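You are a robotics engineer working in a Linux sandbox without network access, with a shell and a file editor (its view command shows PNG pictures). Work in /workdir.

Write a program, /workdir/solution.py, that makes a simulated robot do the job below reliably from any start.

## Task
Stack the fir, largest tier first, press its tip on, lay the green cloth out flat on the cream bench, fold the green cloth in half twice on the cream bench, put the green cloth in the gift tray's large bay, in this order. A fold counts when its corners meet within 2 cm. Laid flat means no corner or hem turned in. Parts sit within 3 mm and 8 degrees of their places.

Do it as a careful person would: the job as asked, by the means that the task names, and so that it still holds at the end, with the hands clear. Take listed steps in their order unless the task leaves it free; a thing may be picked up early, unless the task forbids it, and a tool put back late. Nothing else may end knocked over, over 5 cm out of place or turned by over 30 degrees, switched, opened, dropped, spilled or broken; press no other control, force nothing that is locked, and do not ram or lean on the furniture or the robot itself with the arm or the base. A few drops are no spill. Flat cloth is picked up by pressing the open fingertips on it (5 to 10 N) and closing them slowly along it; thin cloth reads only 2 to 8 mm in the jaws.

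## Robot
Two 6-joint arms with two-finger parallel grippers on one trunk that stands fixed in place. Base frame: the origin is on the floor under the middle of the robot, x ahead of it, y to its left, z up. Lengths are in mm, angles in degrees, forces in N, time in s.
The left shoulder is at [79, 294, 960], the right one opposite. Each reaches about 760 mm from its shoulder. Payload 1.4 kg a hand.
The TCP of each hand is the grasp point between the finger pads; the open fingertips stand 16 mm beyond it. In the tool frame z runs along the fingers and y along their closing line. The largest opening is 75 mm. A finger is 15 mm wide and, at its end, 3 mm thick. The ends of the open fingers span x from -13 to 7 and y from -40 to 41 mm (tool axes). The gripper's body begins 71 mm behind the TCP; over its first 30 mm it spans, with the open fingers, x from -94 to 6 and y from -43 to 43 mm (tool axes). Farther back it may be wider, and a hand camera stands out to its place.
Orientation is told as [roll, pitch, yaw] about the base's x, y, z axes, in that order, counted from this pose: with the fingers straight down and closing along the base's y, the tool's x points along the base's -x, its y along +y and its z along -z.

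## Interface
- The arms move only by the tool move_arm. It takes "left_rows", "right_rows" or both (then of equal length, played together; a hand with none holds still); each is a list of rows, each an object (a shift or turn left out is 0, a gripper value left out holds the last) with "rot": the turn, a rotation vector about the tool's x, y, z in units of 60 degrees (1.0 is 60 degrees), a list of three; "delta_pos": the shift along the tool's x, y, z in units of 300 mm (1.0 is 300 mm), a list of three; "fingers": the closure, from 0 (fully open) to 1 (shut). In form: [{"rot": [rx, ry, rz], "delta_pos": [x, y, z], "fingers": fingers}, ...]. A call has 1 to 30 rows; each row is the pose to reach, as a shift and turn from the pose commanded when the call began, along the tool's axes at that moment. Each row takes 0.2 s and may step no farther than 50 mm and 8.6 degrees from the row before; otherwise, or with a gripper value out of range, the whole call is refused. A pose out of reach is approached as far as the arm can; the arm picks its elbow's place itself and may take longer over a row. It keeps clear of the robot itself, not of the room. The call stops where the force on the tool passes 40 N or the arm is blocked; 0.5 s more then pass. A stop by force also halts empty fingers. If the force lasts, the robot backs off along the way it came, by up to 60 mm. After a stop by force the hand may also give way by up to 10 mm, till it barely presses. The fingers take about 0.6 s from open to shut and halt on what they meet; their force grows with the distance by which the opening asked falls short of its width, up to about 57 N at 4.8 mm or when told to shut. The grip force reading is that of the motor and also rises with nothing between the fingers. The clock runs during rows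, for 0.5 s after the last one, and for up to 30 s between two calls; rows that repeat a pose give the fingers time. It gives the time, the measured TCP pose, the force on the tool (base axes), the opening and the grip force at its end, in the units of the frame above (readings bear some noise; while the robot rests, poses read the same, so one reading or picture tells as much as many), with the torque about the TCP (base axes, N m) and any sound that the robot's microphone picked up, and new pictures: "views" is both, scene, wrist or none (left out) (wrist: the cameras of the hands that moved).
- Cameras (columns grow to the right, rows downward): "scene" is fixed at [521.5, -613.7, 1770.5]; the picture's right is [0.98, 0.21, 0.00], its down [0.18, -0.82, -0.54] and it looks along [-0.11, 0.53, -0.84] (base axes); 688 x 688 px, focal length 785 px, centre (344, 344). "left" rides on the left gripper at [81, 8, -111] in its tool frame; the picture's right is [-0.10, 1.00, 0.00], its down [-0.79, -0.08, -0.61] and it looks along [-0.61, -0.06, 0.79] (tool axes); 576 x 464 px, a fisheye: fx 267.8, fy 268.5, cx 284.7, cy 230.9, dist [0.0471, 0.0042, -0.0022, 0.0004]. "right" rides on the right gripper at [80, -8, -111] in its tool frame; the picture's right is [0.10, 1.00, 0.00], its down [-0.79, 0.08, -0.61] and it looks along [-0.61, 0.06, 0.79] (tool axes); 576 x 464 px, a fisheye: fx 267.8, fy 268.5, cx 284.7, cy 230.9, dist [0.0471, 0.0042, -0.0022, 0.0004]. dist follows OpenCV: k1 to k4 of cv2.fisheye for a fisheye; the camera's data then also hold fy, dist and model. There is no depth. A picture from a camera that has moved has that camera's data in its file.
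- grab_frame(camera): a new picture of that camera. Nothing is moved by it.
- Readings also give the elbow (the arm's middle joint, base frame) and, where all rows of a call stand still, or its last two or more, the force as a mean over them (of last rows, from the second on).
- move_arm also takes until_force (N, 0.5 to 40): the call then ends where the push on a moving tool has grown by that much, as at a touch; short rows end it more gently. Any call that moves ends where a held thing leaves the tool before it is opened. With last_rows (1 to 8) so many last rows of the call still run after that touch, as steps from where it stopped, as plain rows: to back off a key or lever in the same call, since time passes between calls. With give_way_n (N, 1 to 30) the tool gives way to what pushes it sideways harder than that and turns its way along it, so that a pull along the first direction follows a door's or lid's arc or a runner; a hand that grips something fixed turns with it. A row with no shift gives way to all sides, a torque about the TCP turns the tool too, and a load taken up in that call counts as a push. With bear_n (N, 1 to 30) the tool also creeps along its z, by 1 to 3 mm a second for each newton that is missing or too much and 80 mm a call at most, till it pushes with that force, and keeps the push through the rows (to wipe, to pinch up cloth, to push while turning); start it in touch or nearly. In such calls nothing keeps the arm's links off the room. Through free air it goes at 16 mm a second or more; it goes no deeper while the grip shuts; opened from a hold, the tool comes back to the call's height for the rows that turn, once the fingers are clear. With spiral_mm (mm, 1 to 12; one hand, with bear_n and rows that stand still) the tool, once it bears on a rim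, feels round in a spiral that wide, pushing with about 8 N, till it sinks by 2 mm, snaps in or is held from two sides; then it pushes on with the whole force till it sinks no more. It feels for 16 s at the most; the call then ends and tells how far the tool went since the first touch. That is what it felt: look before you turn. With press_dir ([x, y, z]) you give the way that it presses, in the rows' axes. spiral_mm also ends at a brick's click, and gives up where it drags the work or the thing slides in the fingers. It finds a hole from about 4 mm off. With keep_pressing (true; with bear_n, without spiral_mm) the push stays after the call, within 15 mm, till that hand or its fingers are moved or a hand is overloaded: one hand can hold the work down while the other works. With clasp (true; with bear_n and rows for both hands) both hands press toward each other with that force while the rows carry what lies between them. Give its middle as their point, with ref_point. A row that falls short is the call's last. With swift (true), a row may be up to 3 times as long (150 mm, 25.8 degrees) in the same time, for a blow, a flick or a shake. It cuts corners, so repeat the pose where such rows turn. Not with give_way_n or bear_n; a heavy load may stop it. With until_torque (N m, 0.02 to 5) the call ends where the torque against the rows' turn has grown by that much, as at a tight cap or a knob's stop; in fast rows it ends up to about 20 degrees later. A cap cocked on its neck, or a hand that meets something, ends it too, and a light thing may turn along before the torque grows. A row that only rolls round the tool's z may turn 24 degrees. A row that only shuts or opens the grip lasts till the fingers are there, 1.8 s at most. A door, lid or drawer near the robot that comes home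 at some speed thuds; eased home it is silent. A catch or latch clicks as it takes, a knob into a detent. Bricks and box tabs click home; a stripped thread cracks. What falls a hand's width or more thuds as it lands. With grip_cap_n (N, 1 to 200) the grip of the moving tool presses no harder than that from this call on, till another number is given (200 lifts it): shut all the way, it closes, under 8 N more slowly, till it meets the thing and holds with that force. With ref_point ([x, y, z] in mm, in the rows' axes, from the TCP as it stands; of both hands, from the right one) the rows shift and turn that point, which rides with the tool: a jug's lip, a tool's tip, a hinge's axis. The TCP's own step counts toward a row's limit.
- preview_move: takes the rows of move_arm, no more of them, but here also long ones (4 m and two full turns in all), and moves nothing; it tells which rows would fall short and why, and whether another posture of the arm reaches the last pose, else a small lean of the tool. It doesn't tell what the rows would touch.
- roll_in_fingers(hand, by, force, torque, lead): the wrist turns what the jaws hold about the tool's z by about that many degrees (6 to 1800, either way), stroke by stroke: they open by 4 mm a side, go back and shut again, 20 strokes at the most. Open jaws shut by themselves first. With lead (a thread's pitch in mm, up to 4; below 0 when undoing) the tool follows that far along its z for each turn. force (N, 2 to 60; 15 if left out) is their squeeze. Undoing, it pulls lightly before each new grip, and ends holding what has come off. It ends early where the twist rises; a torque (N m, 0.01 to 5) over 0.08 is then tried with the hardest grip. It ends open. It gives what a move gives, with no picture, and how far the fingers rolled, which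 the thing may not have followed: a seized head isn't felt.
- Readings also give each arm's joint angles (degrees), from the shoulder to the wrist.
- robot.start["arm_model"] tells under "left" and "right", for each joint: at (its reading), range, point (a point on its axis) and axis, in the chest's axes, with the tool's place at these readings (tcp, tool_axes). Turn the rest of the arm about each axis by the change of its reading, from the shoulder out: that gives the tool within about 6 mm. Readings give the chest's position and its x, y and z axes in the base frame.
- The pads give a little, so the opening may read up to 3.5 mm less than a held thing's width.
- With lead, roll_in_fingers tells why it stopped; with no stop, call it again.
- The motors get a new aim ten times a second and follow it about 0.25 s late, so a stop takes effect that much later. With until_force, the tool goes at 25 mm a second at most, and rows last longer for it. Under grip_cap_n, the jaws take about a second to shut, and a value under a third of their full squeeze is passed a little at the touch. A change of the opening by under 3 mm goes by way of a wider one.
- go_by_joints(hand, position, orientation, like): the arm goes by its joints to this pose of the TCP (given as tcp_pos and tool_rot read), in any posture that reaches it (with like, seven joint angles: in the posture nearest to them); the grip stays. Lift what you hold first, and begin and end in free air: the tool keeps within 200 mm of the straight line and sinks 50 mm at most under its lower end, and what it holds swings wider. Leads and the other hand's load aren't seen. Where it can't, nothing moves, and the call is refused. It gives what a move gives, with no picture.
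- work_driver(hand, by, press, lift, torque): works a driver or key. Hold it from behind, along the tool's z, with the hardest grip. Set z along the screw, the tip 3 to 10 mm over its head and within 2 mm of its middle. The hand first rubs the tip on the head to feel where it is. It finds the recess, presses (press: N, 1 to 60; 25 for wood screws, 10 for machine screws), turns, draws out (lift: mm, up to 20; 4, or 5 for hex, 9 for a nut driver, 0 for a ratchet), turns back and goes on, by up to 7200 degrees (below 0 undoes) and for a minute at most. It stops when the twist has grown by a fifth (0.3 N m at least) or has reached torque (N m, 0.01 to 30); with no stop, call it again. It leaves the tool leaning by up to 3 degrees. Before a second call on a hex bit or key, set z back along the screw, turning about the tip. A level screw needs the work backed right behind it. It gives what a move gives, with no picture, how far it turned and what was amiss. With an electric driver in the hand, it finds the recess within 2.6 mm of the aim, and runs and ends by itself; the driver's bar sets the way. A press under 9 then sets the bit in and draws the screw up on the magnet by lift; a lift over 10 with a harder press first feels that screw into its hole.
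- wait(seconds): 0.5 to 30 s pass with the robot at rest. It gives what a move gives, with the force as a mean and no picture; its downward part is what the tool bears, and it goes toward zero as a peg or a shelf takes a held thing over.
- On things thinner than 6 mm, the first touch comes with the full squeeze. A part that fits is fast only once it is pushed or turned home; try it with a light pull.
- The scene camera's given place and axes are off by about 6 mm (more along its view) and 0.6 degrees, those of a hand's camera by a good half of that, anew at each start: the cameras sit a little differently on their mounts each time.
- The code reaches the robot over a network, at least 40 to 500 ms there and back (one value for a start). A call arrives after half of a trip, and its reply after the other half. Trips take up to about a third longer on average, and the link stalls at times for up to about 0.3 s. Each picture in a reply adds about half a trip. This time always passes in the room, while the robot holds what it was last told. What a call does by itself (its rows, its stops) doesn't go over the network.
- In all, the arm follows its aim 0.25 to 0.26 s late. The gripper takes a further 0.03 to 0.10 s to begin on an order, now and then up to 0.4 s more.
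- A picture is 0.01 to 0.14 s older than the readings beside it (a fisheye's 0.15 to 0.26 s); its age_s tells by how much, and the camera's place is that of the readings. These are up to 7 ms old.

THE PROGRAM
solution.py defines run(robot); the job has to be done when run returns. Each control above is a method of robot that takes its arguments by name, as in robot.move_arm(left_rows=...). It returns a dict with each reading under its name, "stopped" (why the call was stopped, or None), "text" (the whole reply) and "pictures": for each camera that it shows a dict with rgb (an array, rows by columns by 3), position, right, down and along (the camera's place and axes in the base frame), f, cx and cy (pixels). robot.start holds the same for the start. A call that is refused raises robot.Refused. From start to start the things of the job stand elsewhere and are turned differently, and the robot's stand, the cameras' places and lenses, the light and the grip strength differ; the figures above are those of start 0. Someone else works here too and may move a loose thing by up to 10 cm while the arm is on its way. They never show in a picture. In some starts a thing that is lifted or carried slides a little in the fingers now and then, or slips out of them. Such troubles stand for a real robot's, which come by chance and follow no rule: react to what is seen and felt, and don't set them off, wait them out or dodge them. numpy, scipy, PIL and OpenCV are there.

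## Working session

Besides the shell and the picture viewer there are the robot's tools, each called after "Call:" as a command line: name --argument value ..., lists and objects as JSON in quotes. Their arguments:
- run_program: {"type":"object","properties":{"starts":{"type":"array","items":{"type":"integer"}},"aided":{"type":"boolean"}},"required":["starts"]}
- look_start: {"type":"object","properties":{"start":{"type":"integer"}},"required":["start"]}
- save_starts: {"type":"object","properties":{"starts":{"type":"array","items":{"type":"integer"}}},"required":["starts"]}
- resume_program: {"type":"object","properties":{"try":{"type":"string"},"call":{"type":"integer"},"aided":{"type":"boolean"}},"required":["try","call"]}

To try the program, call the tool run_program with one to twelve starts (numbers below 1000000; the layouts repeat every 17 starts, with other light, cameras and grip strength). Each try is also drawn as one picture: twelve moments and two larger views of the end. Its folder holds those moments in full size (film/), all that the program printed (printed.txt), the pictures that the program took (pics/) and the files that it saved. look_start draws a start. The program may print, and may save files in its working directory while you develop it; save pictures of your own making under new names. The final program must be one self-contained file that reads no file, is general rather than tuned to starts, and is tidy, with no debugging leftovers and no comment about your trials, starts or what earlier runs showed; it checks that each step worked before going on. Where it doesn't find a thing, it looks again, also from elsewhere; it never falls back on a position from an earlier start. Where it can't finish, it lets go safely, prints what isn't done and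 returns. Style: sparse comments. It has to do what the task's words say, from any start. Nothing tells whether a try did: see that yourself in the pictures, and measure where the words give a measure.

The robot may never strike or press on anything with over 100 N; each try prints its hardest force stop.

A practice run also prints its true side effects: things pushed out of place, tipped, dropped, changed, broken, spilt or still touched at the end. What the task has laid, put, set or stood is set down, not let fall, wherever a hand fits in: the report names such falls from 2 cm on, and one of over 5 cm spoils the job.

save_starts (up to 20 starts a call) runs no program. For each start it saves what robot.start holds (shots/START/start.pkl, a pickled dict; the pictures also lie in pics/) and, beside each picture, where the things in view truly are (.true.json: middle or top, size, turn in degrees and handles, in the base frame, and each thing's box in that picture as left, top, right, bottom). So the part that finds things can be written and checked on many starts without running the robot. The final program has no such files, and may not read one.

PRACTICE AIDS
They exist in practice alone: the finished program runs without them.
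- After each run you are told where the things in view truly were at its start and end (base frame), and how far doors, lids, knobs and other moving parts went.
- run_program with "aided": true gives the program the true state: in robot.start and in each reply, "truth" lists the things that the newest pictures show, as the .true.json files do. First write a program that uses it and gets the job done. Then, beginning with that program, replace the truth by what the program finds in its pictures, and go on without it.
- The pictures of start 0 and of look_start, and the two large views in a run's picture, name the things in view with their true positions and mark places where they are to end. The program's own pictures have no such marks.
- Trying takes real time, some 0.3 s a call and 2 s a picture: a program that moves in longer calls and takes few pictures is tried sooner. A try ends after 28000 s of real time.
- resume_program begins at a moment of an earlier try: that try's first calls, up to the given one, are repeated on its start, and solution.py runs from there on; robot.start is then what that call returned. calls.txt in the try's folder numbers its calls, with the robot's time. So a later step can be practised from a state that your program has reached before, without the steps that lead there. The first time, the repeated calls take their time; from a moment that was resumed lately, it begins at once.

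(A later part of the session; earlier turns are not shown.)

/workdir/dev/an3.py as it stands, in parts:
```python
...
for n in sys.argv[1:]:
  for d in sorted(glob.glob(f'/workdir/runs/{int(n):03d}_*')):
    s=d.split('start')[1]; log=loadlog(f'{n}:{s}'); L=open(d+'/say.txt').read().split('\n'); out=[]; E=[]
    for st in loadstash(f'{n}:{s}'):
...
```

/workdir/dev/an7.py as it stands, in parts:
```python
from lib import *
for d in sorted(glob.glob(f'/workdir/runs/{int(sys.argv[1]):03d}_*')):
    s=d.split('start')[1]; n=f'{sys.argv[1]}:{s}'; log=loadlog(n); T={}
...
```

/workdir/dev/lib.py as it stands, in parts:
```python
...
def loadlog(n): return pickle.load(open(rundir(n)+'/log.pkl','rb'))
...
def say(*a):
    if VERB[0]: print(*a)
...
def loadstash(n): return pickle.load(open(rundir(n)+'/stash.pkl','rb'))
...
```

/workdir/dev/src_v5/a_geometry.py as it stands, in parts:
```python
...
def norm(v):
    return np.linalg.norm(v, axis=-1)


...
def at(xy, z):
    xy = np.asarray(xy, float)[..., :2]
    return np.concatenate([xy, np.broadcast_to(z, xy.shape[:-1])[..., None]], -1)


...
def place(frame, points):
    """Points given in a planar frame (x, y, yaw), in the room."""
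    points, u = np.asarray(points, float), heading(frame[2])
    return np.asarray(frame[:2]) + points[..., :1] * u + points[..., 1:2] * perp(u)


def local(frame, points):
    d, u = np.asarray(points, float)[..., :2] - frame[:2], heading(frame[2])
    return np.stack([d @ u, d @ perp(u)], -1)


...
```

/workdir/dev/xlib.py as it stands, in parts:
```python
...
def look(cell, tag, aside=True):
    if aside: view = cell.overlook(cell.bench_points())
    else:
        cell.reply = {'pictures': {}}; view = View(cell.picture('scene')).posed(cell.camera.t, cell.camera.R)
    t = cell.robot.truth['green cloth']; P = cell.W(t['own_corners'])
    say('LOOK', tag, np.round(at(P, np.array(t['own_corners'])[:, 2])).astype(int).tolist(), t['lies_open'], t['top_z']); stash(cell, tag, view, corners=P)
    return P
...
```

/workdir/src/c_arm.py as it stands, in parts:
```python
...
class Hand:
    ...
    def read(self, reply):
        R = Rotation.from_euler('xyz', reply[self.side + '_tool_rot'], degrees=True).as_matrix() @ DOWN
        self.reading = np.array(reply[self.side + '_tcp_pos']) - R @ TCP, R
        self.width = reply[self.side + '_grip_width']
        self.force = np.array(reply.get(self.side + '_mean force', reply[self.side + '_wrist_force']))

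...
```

Call:
run_program --starts '[17,18,19,20,21,22,23,24,25,27,30,32]' --aided true

```text
start 17: the program ran to its end; ended at 506 s after 266 calls; force stops 0; side effects: none; picture: runs/030_start17/film.png
truly, at the start (base frame, mm): largest fir tier middle [271.0, 13.0, 748.0], turned 148.0 degrees; large fir tier middle [526.0, -22.0, 748.0], turned -95.0 degrees; middle fir tier middle [359.0, 57.0, 748.0], turned -61.0 degrees; small fir tier middle [607.0, -56.0, 748.0], turned -74.0 degrees; smallest fir tier middle [395.0, -83.0, 748.0], turned -167.0 degrees; fir tip middle [454.0, -74.0, 755.0], turned 111.0 degrees; green cloth middle [484.0, 314.0, 742.0], its own corners [[339.0, 470.0, 741.0], [555.0, 278.0, 742.0], [652.0, 176.0, 741.0], [537.0, 335.0, 741.0]], 65% lying open; cream bench top [507.0, 55.0, 740.0], turned -90.0 degrees; gift tray's large bay top [482.0, -240.0, 745.0], turned -90.0 degrees; fir tree foot middle [317.0, -190.0, 809.0], turned -90.0 degrees; gift tray middle [432.0, -240.0, 755.0], turned -90.0 degrees
truly, at the end (base frame, mm): largest fir tier middle [317.0, -192.0, 787.0], turned 127.0 degrees; large fir tier middle [317.0, -192.0, 804.0], turned -152.0 degrees; middle fir tier middle [317.0, -192.0, 821.0], turned -117.0 degrees; small fir tier middle [317.0, -191.0, 838.0], turned -165.0 degrees; smallest fir tier middle [317.0, -191.0, 855.0], turned 165.0 degrees; fir tip middle [317.0, -191.0, 880.0], turned 85.0 degrees; green cloth middle [492.0, -228.0, 748.0], its own corners [[421.0, -138.0, 746.0], [419.0, -142.0, 746.0], [418.0, -139.0, 747.0], [416.0, -146.0, 749.0]], 27% lying open; cream bench top [507.0, 55.0, 740.0], turned -90.0 degrees; gift tray's large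 bay top [482.0, -240.0, 745.0], turned -90.0 degrees; fir tree foot middle [317.0, -191.0, 809.0], turned -90.0 degrees; gift tray middle [432.0, -240.0, 755.0], turned -90.0 degrees

start 18: the program ran to its end; ended at 573 s after 256 calls; force stops 0; side effects: none; picture: runs/030_start18/film.png
truly, at the start (base frame, mm): largest fir tier middle [375.0, -70.0, 748.0], turned -91.0 degrees; large fir tier middle [572.0, -104.0, 748.0], turned 12.0 degrees; middle fir tier middle [238.0, -157.0, 748.0], turned -81.0 degrees; small fir tier middle [218.0, -70.0, 748.0], turned -119.0 degrees; smallest fir tier middle [432.0, -144.0, 748.0], turned -145.0 degrees; fir tip middle [357.0, -156.0, 755.0], turned 7.0 degrees; green cloth middle [472.0, 143.0, 742.0], its own corners [[288.0, 251.0, 741.0], [550.0, 129.0, 742.0], [672.0, 55.0, 741.0], [516.0, 178.0, 741.0]], 65% lying open; cream bench top [457.0, -45.0, 740.0], turned -90.0 degrees; gift tray's large bay top [432.0, -340.0, 745.0], turned -90.0 degrees; fir tree foot middle [267.0, -290.0, 809.0], turned -90.0 degrees; gift tray middle [382.0, -340.0, 755.0], turned -90.0 degrees
truly, at the end (base frame, mm): largest fir tier middle [267.0, -290.0, 787.0], turned -136.0 degrees; large fir tier middle [267.0, -290.0, 804.0], turned -66.0 degrees; middle fir tier middle [267.0, -290.0, 821.0], turned -83.0 degrees; small fir tier middle [267.0, -290.0, 838.0], turned -104.0 degrees; smallest fir tier middle [267.0, -290.0, 855.0], turned 176.0 degrees; fir tip middle [267.0, -290.0, 879.0], turned -16.0 degrees; green cloth middle [438.0, -334.0, 748.0], its own corners [[367.0, -246.0, 746.0], [365.0, -248.0, 746.0], [364.0, -247.0, 747.0], [364.0, -251.0, 748.0]], 26%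 lying open; cream bench top [457.0, -45.0, 740.0], turned -90.0 degrees; gift tray's large bay top [432.0, -340.0, 745.0], turned -90.0 degrees; fir tree foot middle [267.0, -290.0, 809.0], turned -90.0 degrees; gift tray middle [382.0, -340.0, 755.0], turned -90.0 degrees

start 19: the program ran to its end; ended at 622 s after 267 calls; force stops 0; side effects: none; picture: runs/030_start19/film.png
truly, at the start (base frame, mm): largest fir tier middle [478.0, -87.0, 748.0], turned 127.0 degrees; large fir tier middle [691.0, -71.0, 748.0], turned -129.0 degrees; middle fir tier middle [393.0, -137.0, 748.0], turned 168.0 degrees; small fir tier middle [556.0, -177.0, 748.0], turned -100.0 degrees; smallest fir tier middle [566.0, -78.0, 748.0], turned 65.0 degrees; fir tip middle [331.0, -121.0, 755.0], turned -26.0 degrees; green cloth middle [519.0, 178.0, 742.0], its own corners [[338.0, 290.0, 741.0], [597.0, 162.0, 742.0], [717.0, 88.0, 741.0], [563.0, 213.0, 741.0]], 65% lying open; cream bench top [557.0, -45.0, 740.0], turned -90.0 degrees; gift tray's large bay top [532.0, -340.0, 745.0], turned -90.0 degrees; fir tree foot middle [367.0, -290.0, 809.0], turned -90.0 degrees; gift tray middle [482.0, -340.0, 755.0], turned -90.0 degrees
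truly, at the end (base frame, mm): largest fir tier middle [368.0, -291.0, 787.0], turned 82.0 degrees; large fir tier middle [368.0, -290.0, 804.0], turned 176.0 degrees; middle fir tier middle [368.0, -290.0, 821.0], turned -117.0 degrees; small fir tier middle [368.0, -290.0, 838.0], turned -151.0 degrees; smallest fir tier middle [368.0, -290.0, 855.0], turned 2.0 degrees; fir tip middle [368.0, -291.0, 880.0], turned -37.0 degrees; green cloth middle [531.0, -322.0, 748.0], its own corners [[454.0, -236.0, 746.0], [452.0, -239.0, 746.0], [457.0, -232.0, 748.0], [453.0, -250.0, 749.0]], 27% lying open; cream bench top [557.0, -45.0, 740.0], turned -90.0 degrees; gift tray's large bay top [532.0, -340.0, 745.0], turned -90.0 degrees; fir tree foot middle [368.0, -291.0, 809.0], turned -90.0 degrees; gift tray middle [482.0, -340.0, 755.0], turned -90.0 degrees

start 20: the program ran to its end; ended at 575 s after 281 calls; force stops 0; side effects: none; picture: runs/030_start20/film.png
truly, at the start (base frame, mm): largest fir tier middle [432.0, -137.0, 748.0], turned -89.0 degrees; large fir tier middle [564.0, -148.0, 748.0], turned -126.0 degrees; middle fir tier middle [327.0, -132.0, 748.0], turned 52.0 degrees; small fir tier middle [583.0, -225.0, 748.0], turned -55.0 degrees; smallest fir tier middle [685.0, -131.0, 748.0], turned 111.0 degrees; fir tip middle [463.0, -201.0, 755.0], turned -3.0 degrees; green cloth middle [538.0, 130.0, 742.0], its own corners [[334.0, 189.0, 741.0], [617.0, 135.0, 742.0], [753.0, 97.0, 741.0], [573.0, 173.0, 741.0]], 65% lying open; cream bench top [557.0, -95.0, 740.0], turned -90.0 degrees; gift tray's large bay top [532.0, -390.0, 745.0], turned -90.0 degrees; fir tree foot middle [367.0, -340.0, 809.0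], turned -90.0 degrees; gift tray middle [482.0, -390.0, 755.0], turned -90.0 degrees
truly, at the end (base frame, mm): largest fir tier middle [367.0, -341.0, 787.0], turned -131.0 degrees; large fir tier middle [368.0, -341.0, 804.0], turned 149.0 degrees; middle fir tier middle [367.0, -341.0, 821.0], turned 21.0 degrees; small fir tier middle [367.0, -341.0, 838.0], turned -110.0 degrees; smallest fir tier middle [367.0, -341.0, 855.0], turned 30.0 degrees; fir tip middle [367.0, -341.0, 880.0], turned -35.0 degrees; green cloth middle [540.0, -382.0, 748.0], its own corners [[468.0, -296.0, 746.0], [466.0, -299.0, 746.0], [461.0, -293.0, 747.0], [455.0, -311.0, 749.0]], 28% lying open; cream bench top [557.0, -95.0, 740.0], turned -90.0 degrees; gift tray's large bay top [532.0, -390.0, 745.0], turned -90.0 degrees; fir tree foot middle [367.0, -341.0, 809.0], turned -90.0 degrees; gift tray middle [482.0, -390.0, 755.0], turned -90.0 degrees

start 21: the program ran to its end; ended at 601 s after 256 calls; force stops 0; side effects: none; picture: runs/030_start21/film.png
truly, at the start (base frame, mm): largest fir tier middle [334.0, -164.0, 748.0], turned -70.0 degrees; large fir tier middle [597.0, -58.0, 748.0], turned 154.0 degrees; middle fir tier middle [245.0, -145.0, 748.0], turned 63.0 degrees; small fir tier middle [486.0, -80.0, 748.0], turned 93.0 degrees; smallest fir tier middle [414.0, -61.0, 748.0], turned -105.0 degrees; fir tip middle [256.0, -76.0, 755.0], turned 159.0 degrees; green cloth middle [432.0, 202.0, 742.0], its own corners [[277.0, 347.0, 741.0], [506.0, 171.0, 742.0], [609.0, 76.0, 741.0], [483.0, 227.0, 741.0]], 65% lying open; cream bench top [457.0, -45.0, 740.0], turned -90.0 degrees; gift tray's large bay top [432.0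, -340.0, 745.0], turned -90.0 degrees; fir tree foot middle [267.0, -290.0, 809.0], turned -90.0 degrees; gift tray middle [382.0, -340.0, 755.0], turned -90.0 degrees
truly, at the end (base frame, mm): largest fir tier middle [266.0, -290.0, 787.0], turned -104.0 degrees; large fir tier middle [266.0, -290.0, 804.0], turned 68.0 degrees; middle fir tier middle [266.0, -290.0, 821.0], turned 36.0 degrees; small fir tier middle [266.0, -290.0, 838.0], turned 18.0 degrees; smallest fir tier middle [266.0, -290.0, 855.0], turned -168.0 degrees; fir tip middle [266.0, -291.0, 879.0], turned 122.0 degrees; green cloth middle [442.0, -329.0, 748.0], its own corners [[370.0, -241.0, 746.0], [367.0, -243.0, 746.0], [367.0, -242.0, 748.0], [365.0, -249.0, 749.0]], 27% lying open; cream bench top [457.0, -45.0, 740.0], turned -90.0 degrees; gift tray's large bay top [432.0, -340.0, 745.0], turned -90.0 degrees; gift tray middle [382.0, -340.0, 755.0], turned -90.0 degrees; fir tree foot middle [266.0, -291.0, 809.0], turned -90.0 degrees

start 22: the program ran to its end; ended at 560 s after 256 calls; force stops 1, the hardest at 40 N; side effects: none; picture: runs/030_start22/film.png
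truly, at the start (base frame, mm): largest fir tier middle [279.0, -166.0, 748.0], turned -103.0 degrees; large fir tier middle [584.0, -195.0, 748.0], turned -146.0 degrees; middle fir tier middle [373.0, -122.0, 748.0], turned 84.0 degrees; small fir tier middle [365.0, -205.0, 748.0], turned 163.0 degrees; smallest fir tier middle [511.0, -167.0, 748.0], turned 164.0 degrees; fir tip middle [296.0, -99.0, 755.0], turned 82.0 degrees; green cloth middle [413.0, 158.0, 742.0], its own corners [[284.0, 326.0, 741.0], [481.0, 115.0, 742.0], [568.0, 4.0, 741.0], [464.0, 179.0, 741.0]], 64% lying open; cream bench top [457.0, -95.0, 740.0], turned -90.0 degrees; gift tray's large bay top [432.0, -390.0, 745.0], turned -90.0 degrees; fir tree foot middle [267.0, -340.0, 809.0], turned -90.0 degrees; gift tray middle [382.0, -390.0, 755.0], turned -90.0 degrees
truly, at the end (base frame, mm): largest fir tier middle [267.0, -341.0, 787.0], turned -142.0 degrees; large fir tier middle [267.0, -340.0, 804.0], turned 131.0 degrees; middle fir tier middle [267.0, -340.0, 821.0], turned 43.0 degrees; small fir tier middle [267.0, -341.0, 838.0], turned 135.0 degrees; smallest fir tier middle [267.0, -341.0, 855.0], turned 96.0 degrees; fir tip middle [267.0, -341.0, 880.0], turned 27.0 degrees; green cloth middle [446.0, -398.0, 748.0], its own corners [[378.0, -307.0, 746.0], [375.0, -307.0, 746.0], [375.0, -310.0, 749.0], [373.0, -317.0, 749.0]], 27% lying open; cream bench top [457.0, -95.0, 740.0], turned -90.0 degrees; gift tray's large bay top [432.0, -390.0, 745.0], turned -90.0 degrees; fir tree foot middle [267.0, -341.0, 809.0], turned -90.0 degrees; gift tray middle [382.0, -390.0, 755.0], turned -90.0 degrees

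start 23: the program ran to its end; ended at 504 s after 249 calls; force stops 8, the hardest at 59 N; side effects: none; picture: runs/030_start23/film.png
truly, at the start (base frame, mm): largest fir tier middle [322.0, -98.0, 748.0], turned 154.0 degrees; large fir tier middle [421.0, -122.0, 748.0], turned -50.0 degrees; middle fir tier middle [262.0, -177.0, 748.0], turned -172.0 degrees; small fir tier middle [394.0, -227.0, 748.0], turned 60.0 degrees; smallest fir tier middle [479.0, -220.0, 748.0], turned 55.0 degrees; fir tip middle [537.0, -111.0, 755.0], turned -38.0 degrees; green cloth middle [386.0, 126.0, 742.0], its own corners [[197.0, 222.0, 741.0], [466.0, 116.0, 742.0], [591.0, 53.0, 741.0], [427.0, 164.0, 741.0]], 65% lying open; cream bench top [457.0, -95.0, 740.0], turned -90.0 degrees; gift tray's large bay top [432.0, -390.0, 745.0], turned -90.0 degrees; fir tree foot middle [267.0, -340.0, 809.0], turned -90.0 degrees; gift tray middle [382.0, -390.0, 755.0], turned -90.0 degrees
truly, at the end (base frame, mm): largest fir tier middle [268.0, -341.0, 787.0], turned 106.0 degrees; large fir tier middle [268.0, -341.0, 804.0], turned -108.0 degrees; middle fir tier middle [268.0, -341.0, 821.0], turned 144.0 degrees; small fir tier middle [268.0, -341.0, 838.0], turned -7.0 degrees; smallest fir tier middle [267.0, -341.0, 855.0], turned -7.0 degrees; fir tip middle [267.0, -341.0, 879.0], turned -120.0 degrees; green cloth middle [410.0, 134.0, 741.0], its own corners [[265.0, -58.0, 741.0], [558.0, -54.0, 741.0], [560.0, 315.0, 741.0], [262.0, 318.0, 741.0]], 100% lying open; cream bench top [457.0, -95.0, 740.0], turned -90.0 degrees; gift tray's large bay top [432.0, -390.0, 745.0], turned -90.0 degrees; fir tree foot middle [267.0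, -341.0, 809.0], turned -90.0 degrees; gift tray middle [382.0, -390.0, 755.0], turned -90.0 degrees
Stopped, since the cloth does not lie flat. Not done: lay the cloth flat, fold it once, fold it again, put it in the large bay.

start 24: the program ran to its end; ended at 139 s after 76 calls; force stops 0; side effects: none; picture: runs/030_start24/film.png
truly, at the start (base frame, mm): largest fir tier middle [641.0, -30.0, 748.0], turned -56.0 degrees; large fir tier middle [544.0, 17.0, 748.0], turned 99.0 degrees; middle fir tier middle [354.0, -75.0, 748.0], turned 154.0 degrees; small fir tier middle [446.0, 55.0, 748.0], turned 50.0 degrees; smallest fir tier middle [513.0, -57.0, 748.0], turned 66.0 degrees; fir tip middle [325.0, 54.0, 755.0], turned -18.0 degrees; green cloth middle [519.0, 316.0, 742.0], its own corners [[353.0, 448.0, 741.0], [595.0, 290.0, 742.0], [705.0, 203.0, 741.0], [567.0, 345.0, 741.0]], 65% lying open; cream bench top [557.0, 55.0, 740.0], turned -90.0 degrees; gift tray's large bay top [532.0, -240.0, 745.0], turned -90.0 degrees; fir tree foot middle [367.0, -190.0, 809.0], turned -90.0 degrees; gift tray middle [482.0, -240.0, 755.0], turned -90.0 degrees
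truly, at the end (base frame, mm): largest fir tier middle [368.0, -190.0, 787.0], turned -74.0 degrees; large fir tier middle [370.0, -142.0, 775.0], turned 97.0 degrees; middle fir tier middle [354.0, -75.0, 748.0], turned 154.0 degrees; small fir tier middle [446.0, 55.0, 748.0], turned 50.0 degrees; smallest fir tier middle [513.0, -57.0, 748.0], turned 66.0 degrees; fir tip middle [325.0, 54.0, 755.0], turned -18.0 degrees; green cloth middle [519.0, 316.0, 742.0], its own corners [[353.0, 448.0, 741.0], [595.0, 290.0, 742.0], [705.0, 203.0, 741.0], [567.0, 345.0, 741.0]], 65% lying open; cream bench top [557.0, 55.0, 740.0], turned -90.0 degrees; gift tray's large bay top [532.0, -240.0, 745.0], turned -90.0 degrees; fir tree foot middle [367.0, -190.0, 809.0], turned -90.0 degrees; gift tray middle [482.0, -240.0, 755.0], turned -90.0 degrees
Stopped, since the large tier is out of reach. Not done: stack the fir and press its tip on, lay the cloth flat, fold it once, fold it again, put it in the large bay.

start 25: the program ran to its end; ended at 552 s after 238 calls; force stops 0; side effects: none; picture: runs/030_start25/film.png
truly, at the start (base frame, mm): largest fir tier middle [301.0, -116.0, 748.0], turned -109.0 degrees; large fir tier middle [508.0, -49.0, 748.0], turned 95.0 degrees; middle fir tier middle [414.0, -72.0, 748.0], turned 128.0 degrees; small fir tier middle [339.0, 7.0, 748.0], turned 163.0 degrees; smallest fir tier middle [234.0, -13.0, 748.0], turned -100.0 degrees; fir tip middle [421.0, -3.0, 755.0], turned -134.0 degrees; green cloth middle [438.0, 216.0, 742.0], its own corners [[271.0, 347.0, 741.0], [514.0, 191.0, 742.0], [626.0, 105.0, 741.0], [486.0, 245.0, 741.0]], 65% lying open; cream bench top [457.0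, 5.0, 740.0], turned -90.0 degrees; gift tray's large bay top [432.0, -290.0, 745.0], turned -90.0 degrees; fir tree foot middle [267.0, -240.0, 809.0], turned -90.0 degrees; gift tray middle [382.0, -290.0, 755.0], turned -90.0 degrees
truly, at the end (base frame, mm): largest fir tier middle [267.0, -241.0, 787.0], turned -121.0 degrees; large fir tier middle [267.0, -241.0, 804.0], turned -119.0 degrees; middle fir tier middle [267.0, -241.0, 821.0], turned 111.0 degrees; small fir tier middle [267.0, -241.0, 838.0], turned 111.0 degrees; smallest fir tier middle [267.0, -241.0, 855.0], turned -65.0 degrees; fir tip middle [267.0, -241.0, 880.0], turned 164.0 degrees; green cloth middle [442.0, -285.0, 748.0], its own corners [[373.0, -194.0, 746.0], [370.0, -195.0, 746.0], [372.0, -195.0, 747.0], [372.0, -200.0, 748.0]], 27% lying open; cream bench top [457.0, 5.0, 740.0], turned -90.0 degrees; gift tray's large bay top [432.0, -290.0, 745.0], turned -90.0 degrees; fir tree foot middle [267.0, -241.0, 809.0], turned -90.0 degrees; gift tray middle [382.0, -290.0, 755.0], turned -90.0 degrees

start 27: the program ran to its end; ended at 522 s after 257 calls; force stops 0; side effects: none; picture: runs/030_start27/film.png
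truly, at the start (base frame, mm): largest fir tier middle [305.0, -36.0, 748.0], turned -11.0 degrees; large fir tier middle [604.0, 63.0, 748.0], turned 107.0 degrees; middle fir tier middle [206.0, 28.0, 748.0], turned -92.0 degrees; small fir tier middle [394.0, 55.0, 748.0], turned -117.0 degrees; smallest fir tier middle [381.0, -61.0, 748.0], turned 118.0 degrees; fir tip middle [279.0, 42.0, 755.0], turned 130.0 degrees; green cloth middle [427.0, 270.0, 742.0], its own corners [[229.0, 348.0, 741.0], [507.0, 268.0, 742.0], [638.0, 217.0, 741.0], [465.0, 310.0, 741.0]], 65% lying open; cream bench top [457.0, 55.0, 740.0], turned -90.0 degrees; gift tray's large bay top [432.0, -240.0, 745.0], turned -90.0 degrees; fir tree foot middle [267.0, -190.0, 809.0], turned -90.0 degrees; gift tray middle [382.0, -240.0, 755.0], turned -90.0 degrees
truly, at the end (base frame, mm): largest fir tier middle [269.0, -190.0, 787.0], turned -41.0 degrees; large fir tier middle [269.0, -190.0, 804.0], turned 11.0 degrees; middle fir tier middle [269.0, -190.0, 821.0], turned -22.0 degrees; small fir tier middle [269.0, -190.0, 838.0], turned -178.0 degrees; smallest fir tier middle [269.0, -190.0, 855.0], turned 94.0 degrees; fir tip middle [269.0, -190.0, 879.0], turned 99.0 degrees; green cloth middle [430.0, -224.0, 749.0], its own corners [[354.0, -138.0, 746.0], [351.0, -142.0, 746.0], [353.0, -136.0, 748.0], [352.0, -157.0, 750.0]], 26% lying open; cream bench top [457.0, 55.0, 740.0], turned -90.0 degrees; gift tray's large bay top [432.0, -240.0, 745.0], turned -90.0 degrees; fir tree foot middle [269.0, -190.0, 809.0], turned -90.0 degrees; gift tray middle [382.0, -240.0, 755.0], turned -90.0 degrees

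start 30: the program ran to its end; ended at 584 s after 277 calls; force stops 1, the hardest at 40 N; side effects: none; picture: runs/030_start30/film.png
truly, at the start (base frame, mm): largest fir tier middle [333.0, -121.0, 748.0], turned -88.0 degrees; large fir tier middle [541.0, -78.0, 748.0], turned 85.0 degrees; middle fir tier middle [263.0, -8.0, 748.0], turned -1.0 degrees; small fir tier middle [352.0, -41.0, 748.0], turned 48.0 degrees; smallest fir tier middle [480.0, 8.0, 748.0], turned 116.0 degrees; fir tip middle [393.0, -120.0, 755.0], turned 9.0 degrees; green cloth middle [378.0, 235.0, 742.0], its own corners [[210.0, 365.0, 741.0], [454.0, 210.0, 742.0], [566.0, 125.0, 741.0], [426.0, 264.0, 741.0]], 65% lying open; cream bench top [457.0, 5.0, 740.0], turned -90.0 degrees; gift tray's large bay top [432.0, -290.0, 745.0], turned -90.0 degrees; fir tree foot middle [267.0, -240.0, 809.0], turned -90.0 degrees; gift tray middle [382.0, -290.0, 755.0], turned -90.0 degrees
truly, at the end (base frame, mm): largest fir tier middle [269.0, -240.0, 787.0], turned -161.0 degrees; large fir tier middle [269.0, -240.0, 804.0], turned 17.0 degrees; middle fir tier middle [268.0, -240.0, 821.0], turned -42.0 degrees; small fir tier middle [268.0, -239.0, 838.0], turned 11.0 degrees; smallest fir tier middle [269.0, -240.0, 855.0], turned 34.0 degrees; fir tip middle [268.0, -240.0, 881.0], turned -13.0 degrees; green cloth middle [422.0, -273.0, 749.0], its own corners [[342.0, -194.0, 746.0], [339.0, -200.0, 747.0], [340.0, -179.0, 756.0], [336.0, -219.0, 749.0]], 27% lying open; cream bench top [457.0, 5.0, 740.0], turned -90.0 degrees; gift tray's large bay top [432.0, -290.0, 745.0], turned -90.0 degrees; gift tray middle [382.0, -290.0, 755.0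], turned -90.0 degrees; fir tree foot middle [268.0, -240.0, 809.0], turned -90.0 degrees

start 32: the program ran to its end; ended at 382 s after 186 calls; force stops 0; side effects: none; picture: runs/030_start32/film.png
truly, at the start (base frame, mm): largest fir tier middle [401.0, -59.0, 748.0], turned -110.0 degrees; large fir tier middle [649.0, 43.0, 748.0], turned -144.0 degrees; middle fir tier middle [311.0, -34.0, 748.0], turned 90.0 degrees; small fir tier middle [550.0, 18.0, 748.0], turned -8.0 degrees; smallest fir tier middle [448.0, 33.0, 748.0], turned 122.0 degrees; fir tip middle [616.0, -72.0, 755.0], turned -136.0 degrees; green cloth middle [543.0, 252.0, 742.0], its own corners [[352.0, 344.0, 741.0], [623.0, 245.0, 742.0], [750.0, 185.0, 741.0], [583.0, 292.0, 741.0]], 65% lying open; cream bench top [557.0, 55.0, 740.0], turned -90.0 degrees; gift tray's large bay top [532.0, -240.0, 745.0], turned -90.0 degrees; fir tree foot middle [367.0, -190.0, 809.0], turned -90.0 degrees; gift tray middle [482.0, -240.0, 755.0], turned -90.0 degrees
truly, at the end (base frame, mm): largest fir tier middle [368.0, -191.0, 787.0], turned -126.0 degrees; large fir tier middle [368.0, -191.0, 804.0], turned 123.0 degrees; middle fir tier middle [367.0, -191.0, 821.0], turned 79.0 degrees; small fir tier middle [368.0, -191.0, 838.0], turned 14.0 degrees; smallest fir tier middle [368.0, -191.0, 855.0], turned 72.0 degrees; fir tip middle [368.0, -191.0, 880.0], turned 155.0 degrees; green cloth middle [543.0, 252.0, 742.0], its own corners [[352.0, 344.0, 741.0], [623.0, 245.0, 742.0], [750.0, 185.0, 741.0], [583.0, 292.0, 741.0]], 65% lying open; cream bench top [557.0, 55.0, 740.0], turned -90.0 degrees; gift tray's large bay top [532.0,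 -240.0, 745.0], turned -90.0 degrees; fir tree foot middle [368.0, -191.0, 809.0], turned -90.0 degrees; gift tray middle [482.0, -240.0, 755.0], turned -90.0 degrees
Stopped, since the hands cannot take hold of the cloth. Not done: lay the cloth flat, fold it once, fold it again, put it in the large bay.
```

```bash
cd /workdir && cp -r src dev/src_v6
cd dev && cat > rep.py <<'E'
# per look: lies_open, skew, corner mismatches; pinch widths in between
from lib import *
import re
for d in sorted(glob.glob(f'/workdir/runs/{int(sys.argv[1]):03d}_*'),key=lambda d:int(d.split('start')[1].split('_')[0])):
    out=[]
    for l in open(d+'/say.txt'):
        if l.startswith('PINCH'): out.append('w'+l[7:-2].replace(', ','/'))
        if l.startswith('STEP') and l[5] not in 'rc': out.append('|'+l[5:-1])
        if l.startswith('NOTE'): out.append(l[5:-1])
        if l.startswith('shift'): out.append('S')
        if 'left the tool' in l: out.append('SLIP')
        elif 'stopped in row' in l: out.append('STOP'+l.split()[1])
        if l.startswith('   shows') and float(l.split()[-1])<.5: out.append('sh'+l.split()[-1])
        if l.startswith('TRUE'):
            P=np.array(eval(l[5:l.index(']]')+2]))[:,:2]; o=float(l.split()[-2])
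            if o>.95: s=f'[{o} z{float(l.split()[-1])-740:.0f}]'
            elif .42<o<.58 and norm(P[0]-P[3])<70: s=f'[{norm(P[0]-P[3]):.0f},{norm(P[1]-P[2]):.0f}]'
            elif .42<o<.58 and norm(P[0]-P[1])<70: s=f'[{norm(P[0]-P[1]):.0f},{norm(P[3]-P[2]):.0f}]'
            elif o<=.42: s=f'<{cdist(P,P).max():.0f}>'
            else: s=f'[{o}]'
            if not out or out[-1]!=s: out.append(s)
    print(d.split('start')[1],' '.join(out)[:int((sys.argv[2:] or [330])[0])])
E
python3 rep.py 30
```

```text
17 |b [0.65] |d S [0.66] [0.97 z13] |d S [0.93] [1.0 z3] |f w1.9/1.9 [4,7] |g [6,7] w2.2 <12> |p <12> w2.4 <9>
18 |b [0.65] |d S [0.66] [0.94] |d S [0.9] [1.0 z9] |f w1.9/1.9 [3,6] |g [4,6] w1.9 <9> |p <9> w3.2 <6>
19 |b [0.65] |d S [0.65] [0.95] |d S [0.9] [1.0 z4] |f w1.7/1.7 [5,5] |g [6,3] w2.0 <20> |p <19> <18> w1.7 <18>
20 |b [0.65] |d S [0.65] [0.94] |d S [0.92] [1.0 z4] |f w2.0/2.0 [3,9] |g [4,5] w2.2 <17> |p <17> <16> <17> w3.1 <20>
21 |b [0.65] |d S [0.66] [0.95] |d S [0.94] [1.0 z2] |f w2.0/2.0 [2,6] |g [4,3] w2.0 <11> |p <10> <9> w2.2 <9>
22 |b SLIP [0.64] |d [0.93] |d S [0.9] [1.0 z14] |f w1.9/1.9 [4,5] |g [4,5] w1.9 <9> |p <10> <13> STOP247 w3.8 <11>
23 |b SLIP [0.65] |d S sh0.15 [0.65] S sh0.23 [0.65] S sh0.28 [0.65] S [0.64] [0.95] |d S [0.91] STOP197 STOP197 STOP198 STOP198 STOP199 STOP199 STOP200 STOP200 STOP201 STOP201 STOP202 STOP202 STOP203 STOP203 STOP204 STOP204 [0.94] |d [1.0 z7] |d [1.0 z5]
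24 |b SLIP
25 |b [0.65] |d S [0.65] [0.94] |d S [0.91] [1.0 z4] |f w1.8/1.8 [5,5] |g [4,6] w2.1 <7> |p <6> <5> w2.3 <6>
27 |b [0.65] |d S [0.65] [0.94] |d S [0.93] [1.0 z3] |f w2.0/1.7 [4,7] |g [5,5] sh0.33 w2.0 <23> |p <22> <21> w1.7 <21>
30 |b [0.65] |d S [0.65] [0.95] |d S [0.93] [1.0 z3] |f w1.9/1.9 [6,7] |g [5,6] w2.1 <26> |p <25> w1.5 <25> w1.5 <24> STOP268 w1.7 <40>
32 |b [0.65] |d S sh0.33 sh0.26 [0.65] S sh0.34 sh0.28 [0.65] S sh0.37 sh0.3 [0.65] S sh0.37 sh0.29 [0.65] S sh0.37 sh0.26 [0.65] S sh0.42 sh0.28 [0.65]
```

```bash
cd /workdir/dev && python3 film.py 250 6 30:25 30:19 30:20 30:27 30:30 -t g.look0,g.edge,g.in,g.down,g.close; grep -h "^edge\|^grip" ../runs/030_start{25,19,20,27,30}/say.txt | cut -c1-150
```

```text
edge [444. 307.8] [416.5 120.3 -94.1] 379.1692865163826 174 (array([454.8, 459.9, 741. ]), 20, 45)
edge [443.8 477.3] [416.2 292.2 -94.6] 379.1692865163826 4 (array([442.4, 460.3, 741. ]), 20, 45)
grip 17.040503549750156 -50.00000000000002 [438.8 121.2 741. ]
edge [441.4 308.4] [417.9 122.6 -93.8] 379.96226287986894 138 (array([449.1, 424.8, 741. ]), 20, 45)
edge [443.9 444.1] [419.9 259.2 -93.9] 379.96226287986894 2 (array([442.6, 425.1, 741. ]), 20, 45)
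grip 19.02685562647173 -49.999999999999986 [444.6 89.1 741. ]
edge [439.1 308.7] [414.2 124. -92.3] 380.5177541041203 77 (array([441.3, 365.1, 741. ]), 20, 45)
edge [441.8 384.7] [415.9 199.2 -95.1] 380.5177541041203 1 (array([440.1, 365.2, 741. ]), 20, 45)
grip 19.53912856802208 -50.0 [440.6 29.6 741. ]
edge [442.2 306.4] [418.7 121.7 -92.6] 378.3335252084952 220 (array([451.2, 504.9, 741. ]), 26, 45)
edge [442. 526.] [420.3 341.9 -93.8] 378.3335252084952 0 (array([440.6, 505.2, 741. ]), 26, 45)
grip 20.854412463463234 -49.99999999999997 [445.2 174.5 741. ]
edge [443.1 305.4] [420.7 119. -93.8] 381.16009229341137 171 (array([453.1, 455.5, 741. ]), 20, 45)
edge [442.8 473.5] [419.7 288.1 -93.9] 381.16009229341137 3 (array([441.6, 455.9, 741. ]), 20, 45)
grip 17.66659925844874 -50.0 [442.5 116. 741. ]
```

View /workdir/dev/a.jpg

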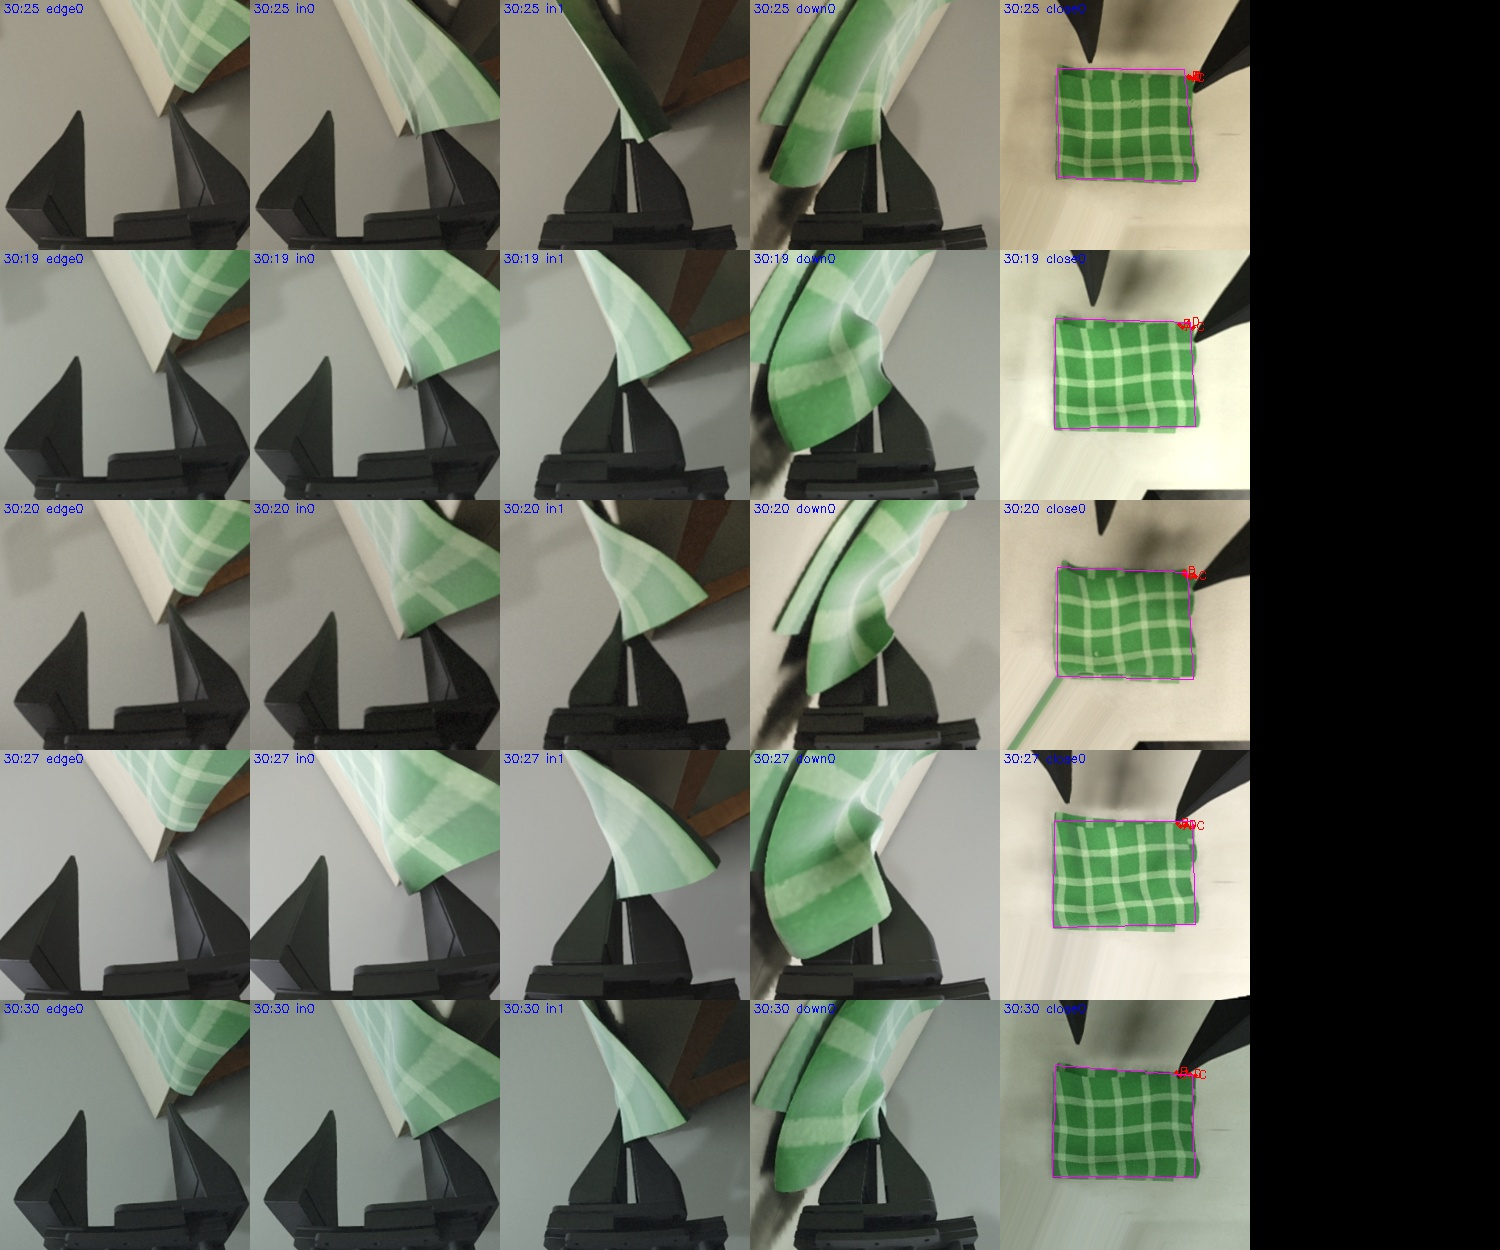

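```bash
cd /workdir/dev && cat > an8.py <<'E'
from lib import *
for d in sorted(sum((glob.glob(f'/workdir/runs/{int(n):03d}_*') for n in sys.argv[1:]),[])):
    L=open(d+'/say.txt').read().split('\n'); gi=[i for i,l in enumerate(L) if l.startswith('grip')]
    if not gi: continue
    T=lambda l:np.array(eval(l[5:l.index(']]')+2]))
    try: b=T([l for l in L[:gi[0]] if l.startswith('TRUE')][-1]); a=T([l for l in L[gi[0]:] if l.startswith('TRUE')][0])
    except IndexError: continue
    o=np.argsort(b[:,1]); o=[*sorted(o[:2]),*sorted(o[2:])]; a,b=a[o],b[o]; m=a[:2,:2].mean(0); q=np.array(L[gi[0]].split('[')[1].strip(']').split()[:2],float)
    e=[l for l in L[gi[0]:] if l.startswith('  . ')]
    print(d[-11:],'inw',L[gi[0]].split()[1][:4],'q-AB',q-b[:2,:2].mean(0),'slid',m-b[:2,:2].mean(0),'C',a[2,:2]-m,'D',a[3,:2]-m,'CD before',b[2]-b[3],'zC',b[2,2], [l[6:] for l in L[gi[0]:] if l.startswith('SHEET')][0].split('] ',1)[1])
E
python3 an8.py 30
```

```text
030_start17 inw 17.2 q-AB [-49.1  25.6] slid [0. 1.] C [ -1. -10.] D [ 1. -2.] CD before [ 5  5 -2] zC 725 [12, 5, 4, 2] [184. 154. 185. 156.] area 0.986
030_start18 inw 17.5 q-AB [-48.   25.5] slid [-0.5  1.5] C [ 1. -8.] D [ 1. -5.] CD before [5 3 1] zC 728 [20, 4, 1, 0] [179. 155. 195. 148.] area 0.999
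030_start19 inw 19.0 q-AB [-47.4  24.1] slid [0. 0.] C [ -2. -18.] D [  4. -10.] CD before [ 2  2 -2] zC 724 [9, 3, 3, 2] [186. 152. 195. 144.] area 1.017
030_start20 inw 19.5 q-AB [-45.9  25.1] slid [ 0.  -0.5] C [ -0.5 -13. ] D [6.5 2. ] CD before [ 0  5 -4] zC 724 [7, 6, 4, -7] [180. 151. 188. 148.] area 1.013
030_start21 inw 20.9 q-AB [-45.9  26.9] slid [0.  2.5] C [-2.5 -9. ] D [-4.5 -1. ] CD before [ 2  2 -3] zC 721 [11, 4, 0, -3] [193. 155. 165. 145.] area 1.041
030_start22 inw 15.9 q-AB [-47.4  22.9] slid [1.5 3.5] C [1.5 0.5] D [2.5 7.5] CD before [2 5 1] zC 727 [5, 5, 0, -1] [177. 154. 189. 145.] area 1.397
030_start25 inw 17.0 q-AB [-46.2  25.7] slid [0. 0.] C [-1.  -5.5] D [ 0.  -1.5] CD before [5 3 2] zC 729 [11, 5, 3, 1] [176. 150. 189. 155.] area 0.968
030_start27 inw 20.8 q-AB [-45.8  26. ] slid [-0.5  0. ] C [ -2.5 -20.5] D [-0.5 -9.5] CD before [ 4  3 -2] zC 722 [9, 6, 2, 1] [189. 145. 196. 142.] area 1.03
030_start30 inw 17.6 q-AB [-47.  22.] slid [0.5 0.5] C [ -2.  -23.5] D [ -1.  -16.5] CD before [ 3  5 -2] zC 726 [4, 3, 2, 2] [189. 153. 196. 141.] area 1.053
```

```bash
cd /workdir/dev && cat > an9.py <<'E'
from lib import *
for d in sorted(sum((glob.glob(f'/workdir/runs/{int(n):03d}_*') for n in sys.argv[1:]),[])):
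    n=d.split('/')[-1].replace('_start',':'); log=loadlog(n); S=[s for s in loadstash(n) if s['step']=='g' and s['tag'] in('edge','in','down','close')][:5]
    tr=lambda k,nm:[o for o in log[k][2].get('truth') or [] if o['name']==nm]
    g=[tr(k,'gift tray') for k in range(len(log)) if tr(k,'gift tray')][0][0]; tg=np.array([*g['centre'][:2],0]); out=[]
    for s in S:
        t=tr(s['call'],'green cloth')
        if not t: out.append(s['tag']+' ?'); continue
        T=np.array(t[0]['own_corners']); P=at(place(s['tray'],local(tg,T)),T[:,2]); 
        if s['tag']=='edge': A0=P[:2,1].mean(); continue
        p=s['hand'][0] if s['tag']!='close' else p
        out.append(f"{s['tag']} AB{P[:2,1].mean()-A0:.0f} C{np.int32(np.round(P[2]-p))} D{np.int32(np.round(P[3]-p))}".replace('[ ','[').replace('  ',' '))
    if out: print(n,' '.join(out[1:]))
E
python3 an9.py 30
```

```text
030:17 in AB0 C[51 22 1] D[45 18 -5] down AB2 C[43 -30 -7] D[46 -20  8] close AB1 C[50 -33 -13] D[52 -25 -6]
030:18 in AB0 C[50 18 -3] D[44 16 -6] down AB3 C[44 -28 -4] D[42 -20 12] close AB2 C[48 -31 -13] D[48 -28 -11]
030:19 in AB0 C[49 21 1] D[46 16 -2] down AB-0 C[28 -38 -12] D[42 -20 12] close AB0 C[44 -46 -24] D[50 -38 -23]
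030:20 in AB0 C[47 23 -3] D[42 16 -7] down AB0 C[39 -33 -5] D[43 -16 12] close AB-0 C[46 -37 -14] D[53 -22 -9]
030:21 in AB0 C[48 24 3] D[43 18 -1] down AB3 C[39 -30  5] D[36 -22 11] close AB2 C[43 -34 -11] D[41 -26 -11]
030:22 in AB0 C[49 12 0] D[43 8 -7] down AB5 C[47 -19  2] D[44 -10  7] close AB4 C[51 -21 -12] D[52 -14 -11]
030:25 in AB0 C[51 14 1] D[45 14 -2] down AB0 C[44 -26  0] D[42 -20 10] close AB0 C[46 -30 -12] D[47 -26 -11]
030:27 in AB0 C[46 22 3] D[39 19 0] down AB-1 C[30 -42 -7] D[37 -26 13] close AB-0 C[41 -51 -21] D[43 -40 -20]
030:30 in AB0 C[48 20 0] D[43 15 -3] down AB0 C[27 -39 -11] D[40 -20 14] close AB1 C[44 -48 -23] D[45 -41 -22]
```

```bash
cd /workdir/runs && for s in 25 21 19 27 30; do grep -A4 "^grip" 030_start$s/say.txt | grep "^  \. " | cut -c1-170; echo; done; cd ../dev; python3 - <<'E'
from lib import *
for s in (25,21,19,27,30):
    n=f'30:{s}'; log=loadlog(n); st=[x for x in loadstash(n) if x['tag']=='down'][0]
    for k in range(st['call']-5,st['call']+2):
        if log[k][0]=='move_arm': r=log[k][2]; print(s,k,len(log[k][1]['left_rows']),r['left_joint angles'],[l for l in r['text'].split('\n') if 'reach' in l or 'short' in l])
E
```

```text
  . 201 l t 462.0 n 53 [437.9 243.1 859.8] e [-1.3 -0.6 0.2] F [0. 0. 0.9] w 2.0 
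  . 202 l t 467.5 n 53 [438.4 120.6 754.5] e [-0.4 -0.7 -0.5] F [-0.9 1.1 1.9] w 2.0 
  . 204 l t 471.3 n 12 [438.2 71.2 823.8] e [-0.1 0. -1.2] F [0.9 -1.8 -1.4] w 16.0 
  . 205 l t 474.8 n 13 [444.6 185.9 862.3] e [0.4 0.3 0.5] F [-1.2 0.9 -0. ] w 75.0 

  . 217 l t 507.2 n 47 [442. 168.2 840.7] e [-0.1 1.2 -1.5] F [-1.6 2.1 0.2] w 2.2 
  . 218 l t 511.6 n 47 [441.8 87.4 755. ] e [0.1 0. 0. ] F [-0.4 0.1 1. ] w 2.2 
  . 220 l t 515.5 n 12 [441.6 36.8 822.8] e [-0.1 -0.6 -2.2] F [-0.3 0.8 -1. ] w 16.3 
  . 221 l t 518.9 n 12 [446.4 148.9 859.3] e [0.2 2.7 -2.4] F [0.7 0.1 -0.6] w 75.0 

  . 223 l t 517.4 n 50 [442.7 194.2 851.5] e [-1.2 -0.8 -1.5] F [-1.5 -0.1 0.2] w 2.0 
  . 224 l t 522.3 n 50 [446. 92.6 765.2] e [1.5 3.6 10.2] F [-0.1 0.6 4.4] w 2.0 
  . 226 l t 526.0 n 12 [444.1 39.7 824.8] e [-0.8 0.6 -0.2] F [-1. 0.2 -1.2] w 16.0 
  . 227 l t 529.5 n 13 [450. 152.8 860.3] e [0.7 1.3 -1.5] F [2.5 -0.6 0.2] w 75.0 

  . 219 l t 440.1 n 47 [442.8 254.2 842.5] e [-1.6 -0.6 0.5] F [-0.3 1. 0.9] w 2.0 
  . 220 l t 444.1 n 47 [447. 178.3 762.1] e [1.8 3.7 7.2] F [-0.3 0.9 4.6] w 2.0 
  . 222 l t 447.5 n 13 [446. 123.6 823.2] e [0.1 -0.8 -1.7] F [0.9 -0.2 -0.8] w 16.0 
  . 223 l t 450.8 n 13 [451.3 240.3 861. ] e [-0.1 0.7 -0.7] F [-0.5 0.2 -0.2] w 74.5 

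  . 218 l t 448.4 n 50 [442.2 222.6 855.8] e [-0.3 0.3 0.9] F [-1.8 0.4 -0.7] w 2.1 
  . 219 l t 453.1 n 50 [443.6 119.3 763.8] e [1.5 3.2 8.8] F [0.2 0.1 4.4] w 2.1 
  . 221 l t 456.8 n 13 [442.7 66.6 823.2] e [-0. 0.6 -1.9] F [0.7 0.4 -1.4] w 16.0 
  . 222 l t 460.5 n 14 [449. 181.5 861.8] e [0. -0. -0.] F [-0.8 0.3 0.1] w 74.5 

25 199 15 [-48.1, 67.0, 0.0, 85.5, 30.0, 13.0, -21.2] []
25 201 30 [17.3, 1.7, 0.0, 143.0, -16.7, 107.6, -2.8] []
25 202 23 [49.3, 50.9, 0.0, 111.2, -10.3, 155.0, 0.8] []
25 204 12 [53.6, 45.7, 0.0, 96.9, 18.1, 156.4, 10.5] []
21 215 15 [-40.0, 62.1, 0.0, 103.0, -4.5, 15.1, 5.9] []
21 217 30 [33.3, 20.4, 0.0, 127.7, -7.7, 125.8, -2.3] []
21 218 17 [49.9, 57.5, 0.0, 96.6, 4.6, 155.8, -2.8] []
21 220 12 [54.0, 55.8, 0.0, 79.2, 32.4, 157.4, 5.9] []
19 221 15 [-42.5, 60.0, 0.0, 104.7, -0.6, 14.2, 4.3] []
19 223 30 [29.5, 11.5, 0.0, 133.4, -8.9, 119.6, 8.0] []
19 224 20 [51.8, 56.9, 0.0, 94.8, 10.9, 159.2, 12.0] []
19 226 12 [55.5, 56.4, 0.0, 75.9, 39.5, 157.5, 22.0] []
27 217 15 [-49.3, 72.4, 0.0, 69.9, 46.9, 18.8, -24.7] []
27 219 30 [19.1, 12.5, 0.0, 139.2, -17.0, 118.2, -7.4] []
27 220 17 [40.8, 49.8, 0.0, 119.6, -25.2, 155.3, -13.0] []
27 222 13 [46.3, 41.9, 0.0, 107.8, 5.0, 156.1, -1.9] []
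30 216 15 [-46.9, 68.1, 0.0, 83.8, 30.1, 11.0, -16.7] []
30 218 30 [20.4, 10.0, 0.0, 135.8, -9.8, 111.5, -5.0] []
30 219 20 [46.3, 53.8, 0.0, 105.7, -4.0, 155.0, -5.3] []
30 221 13 [50.6, 49.5, 0.0, 91.5, 23.8, 153.9, 4.8] []
```

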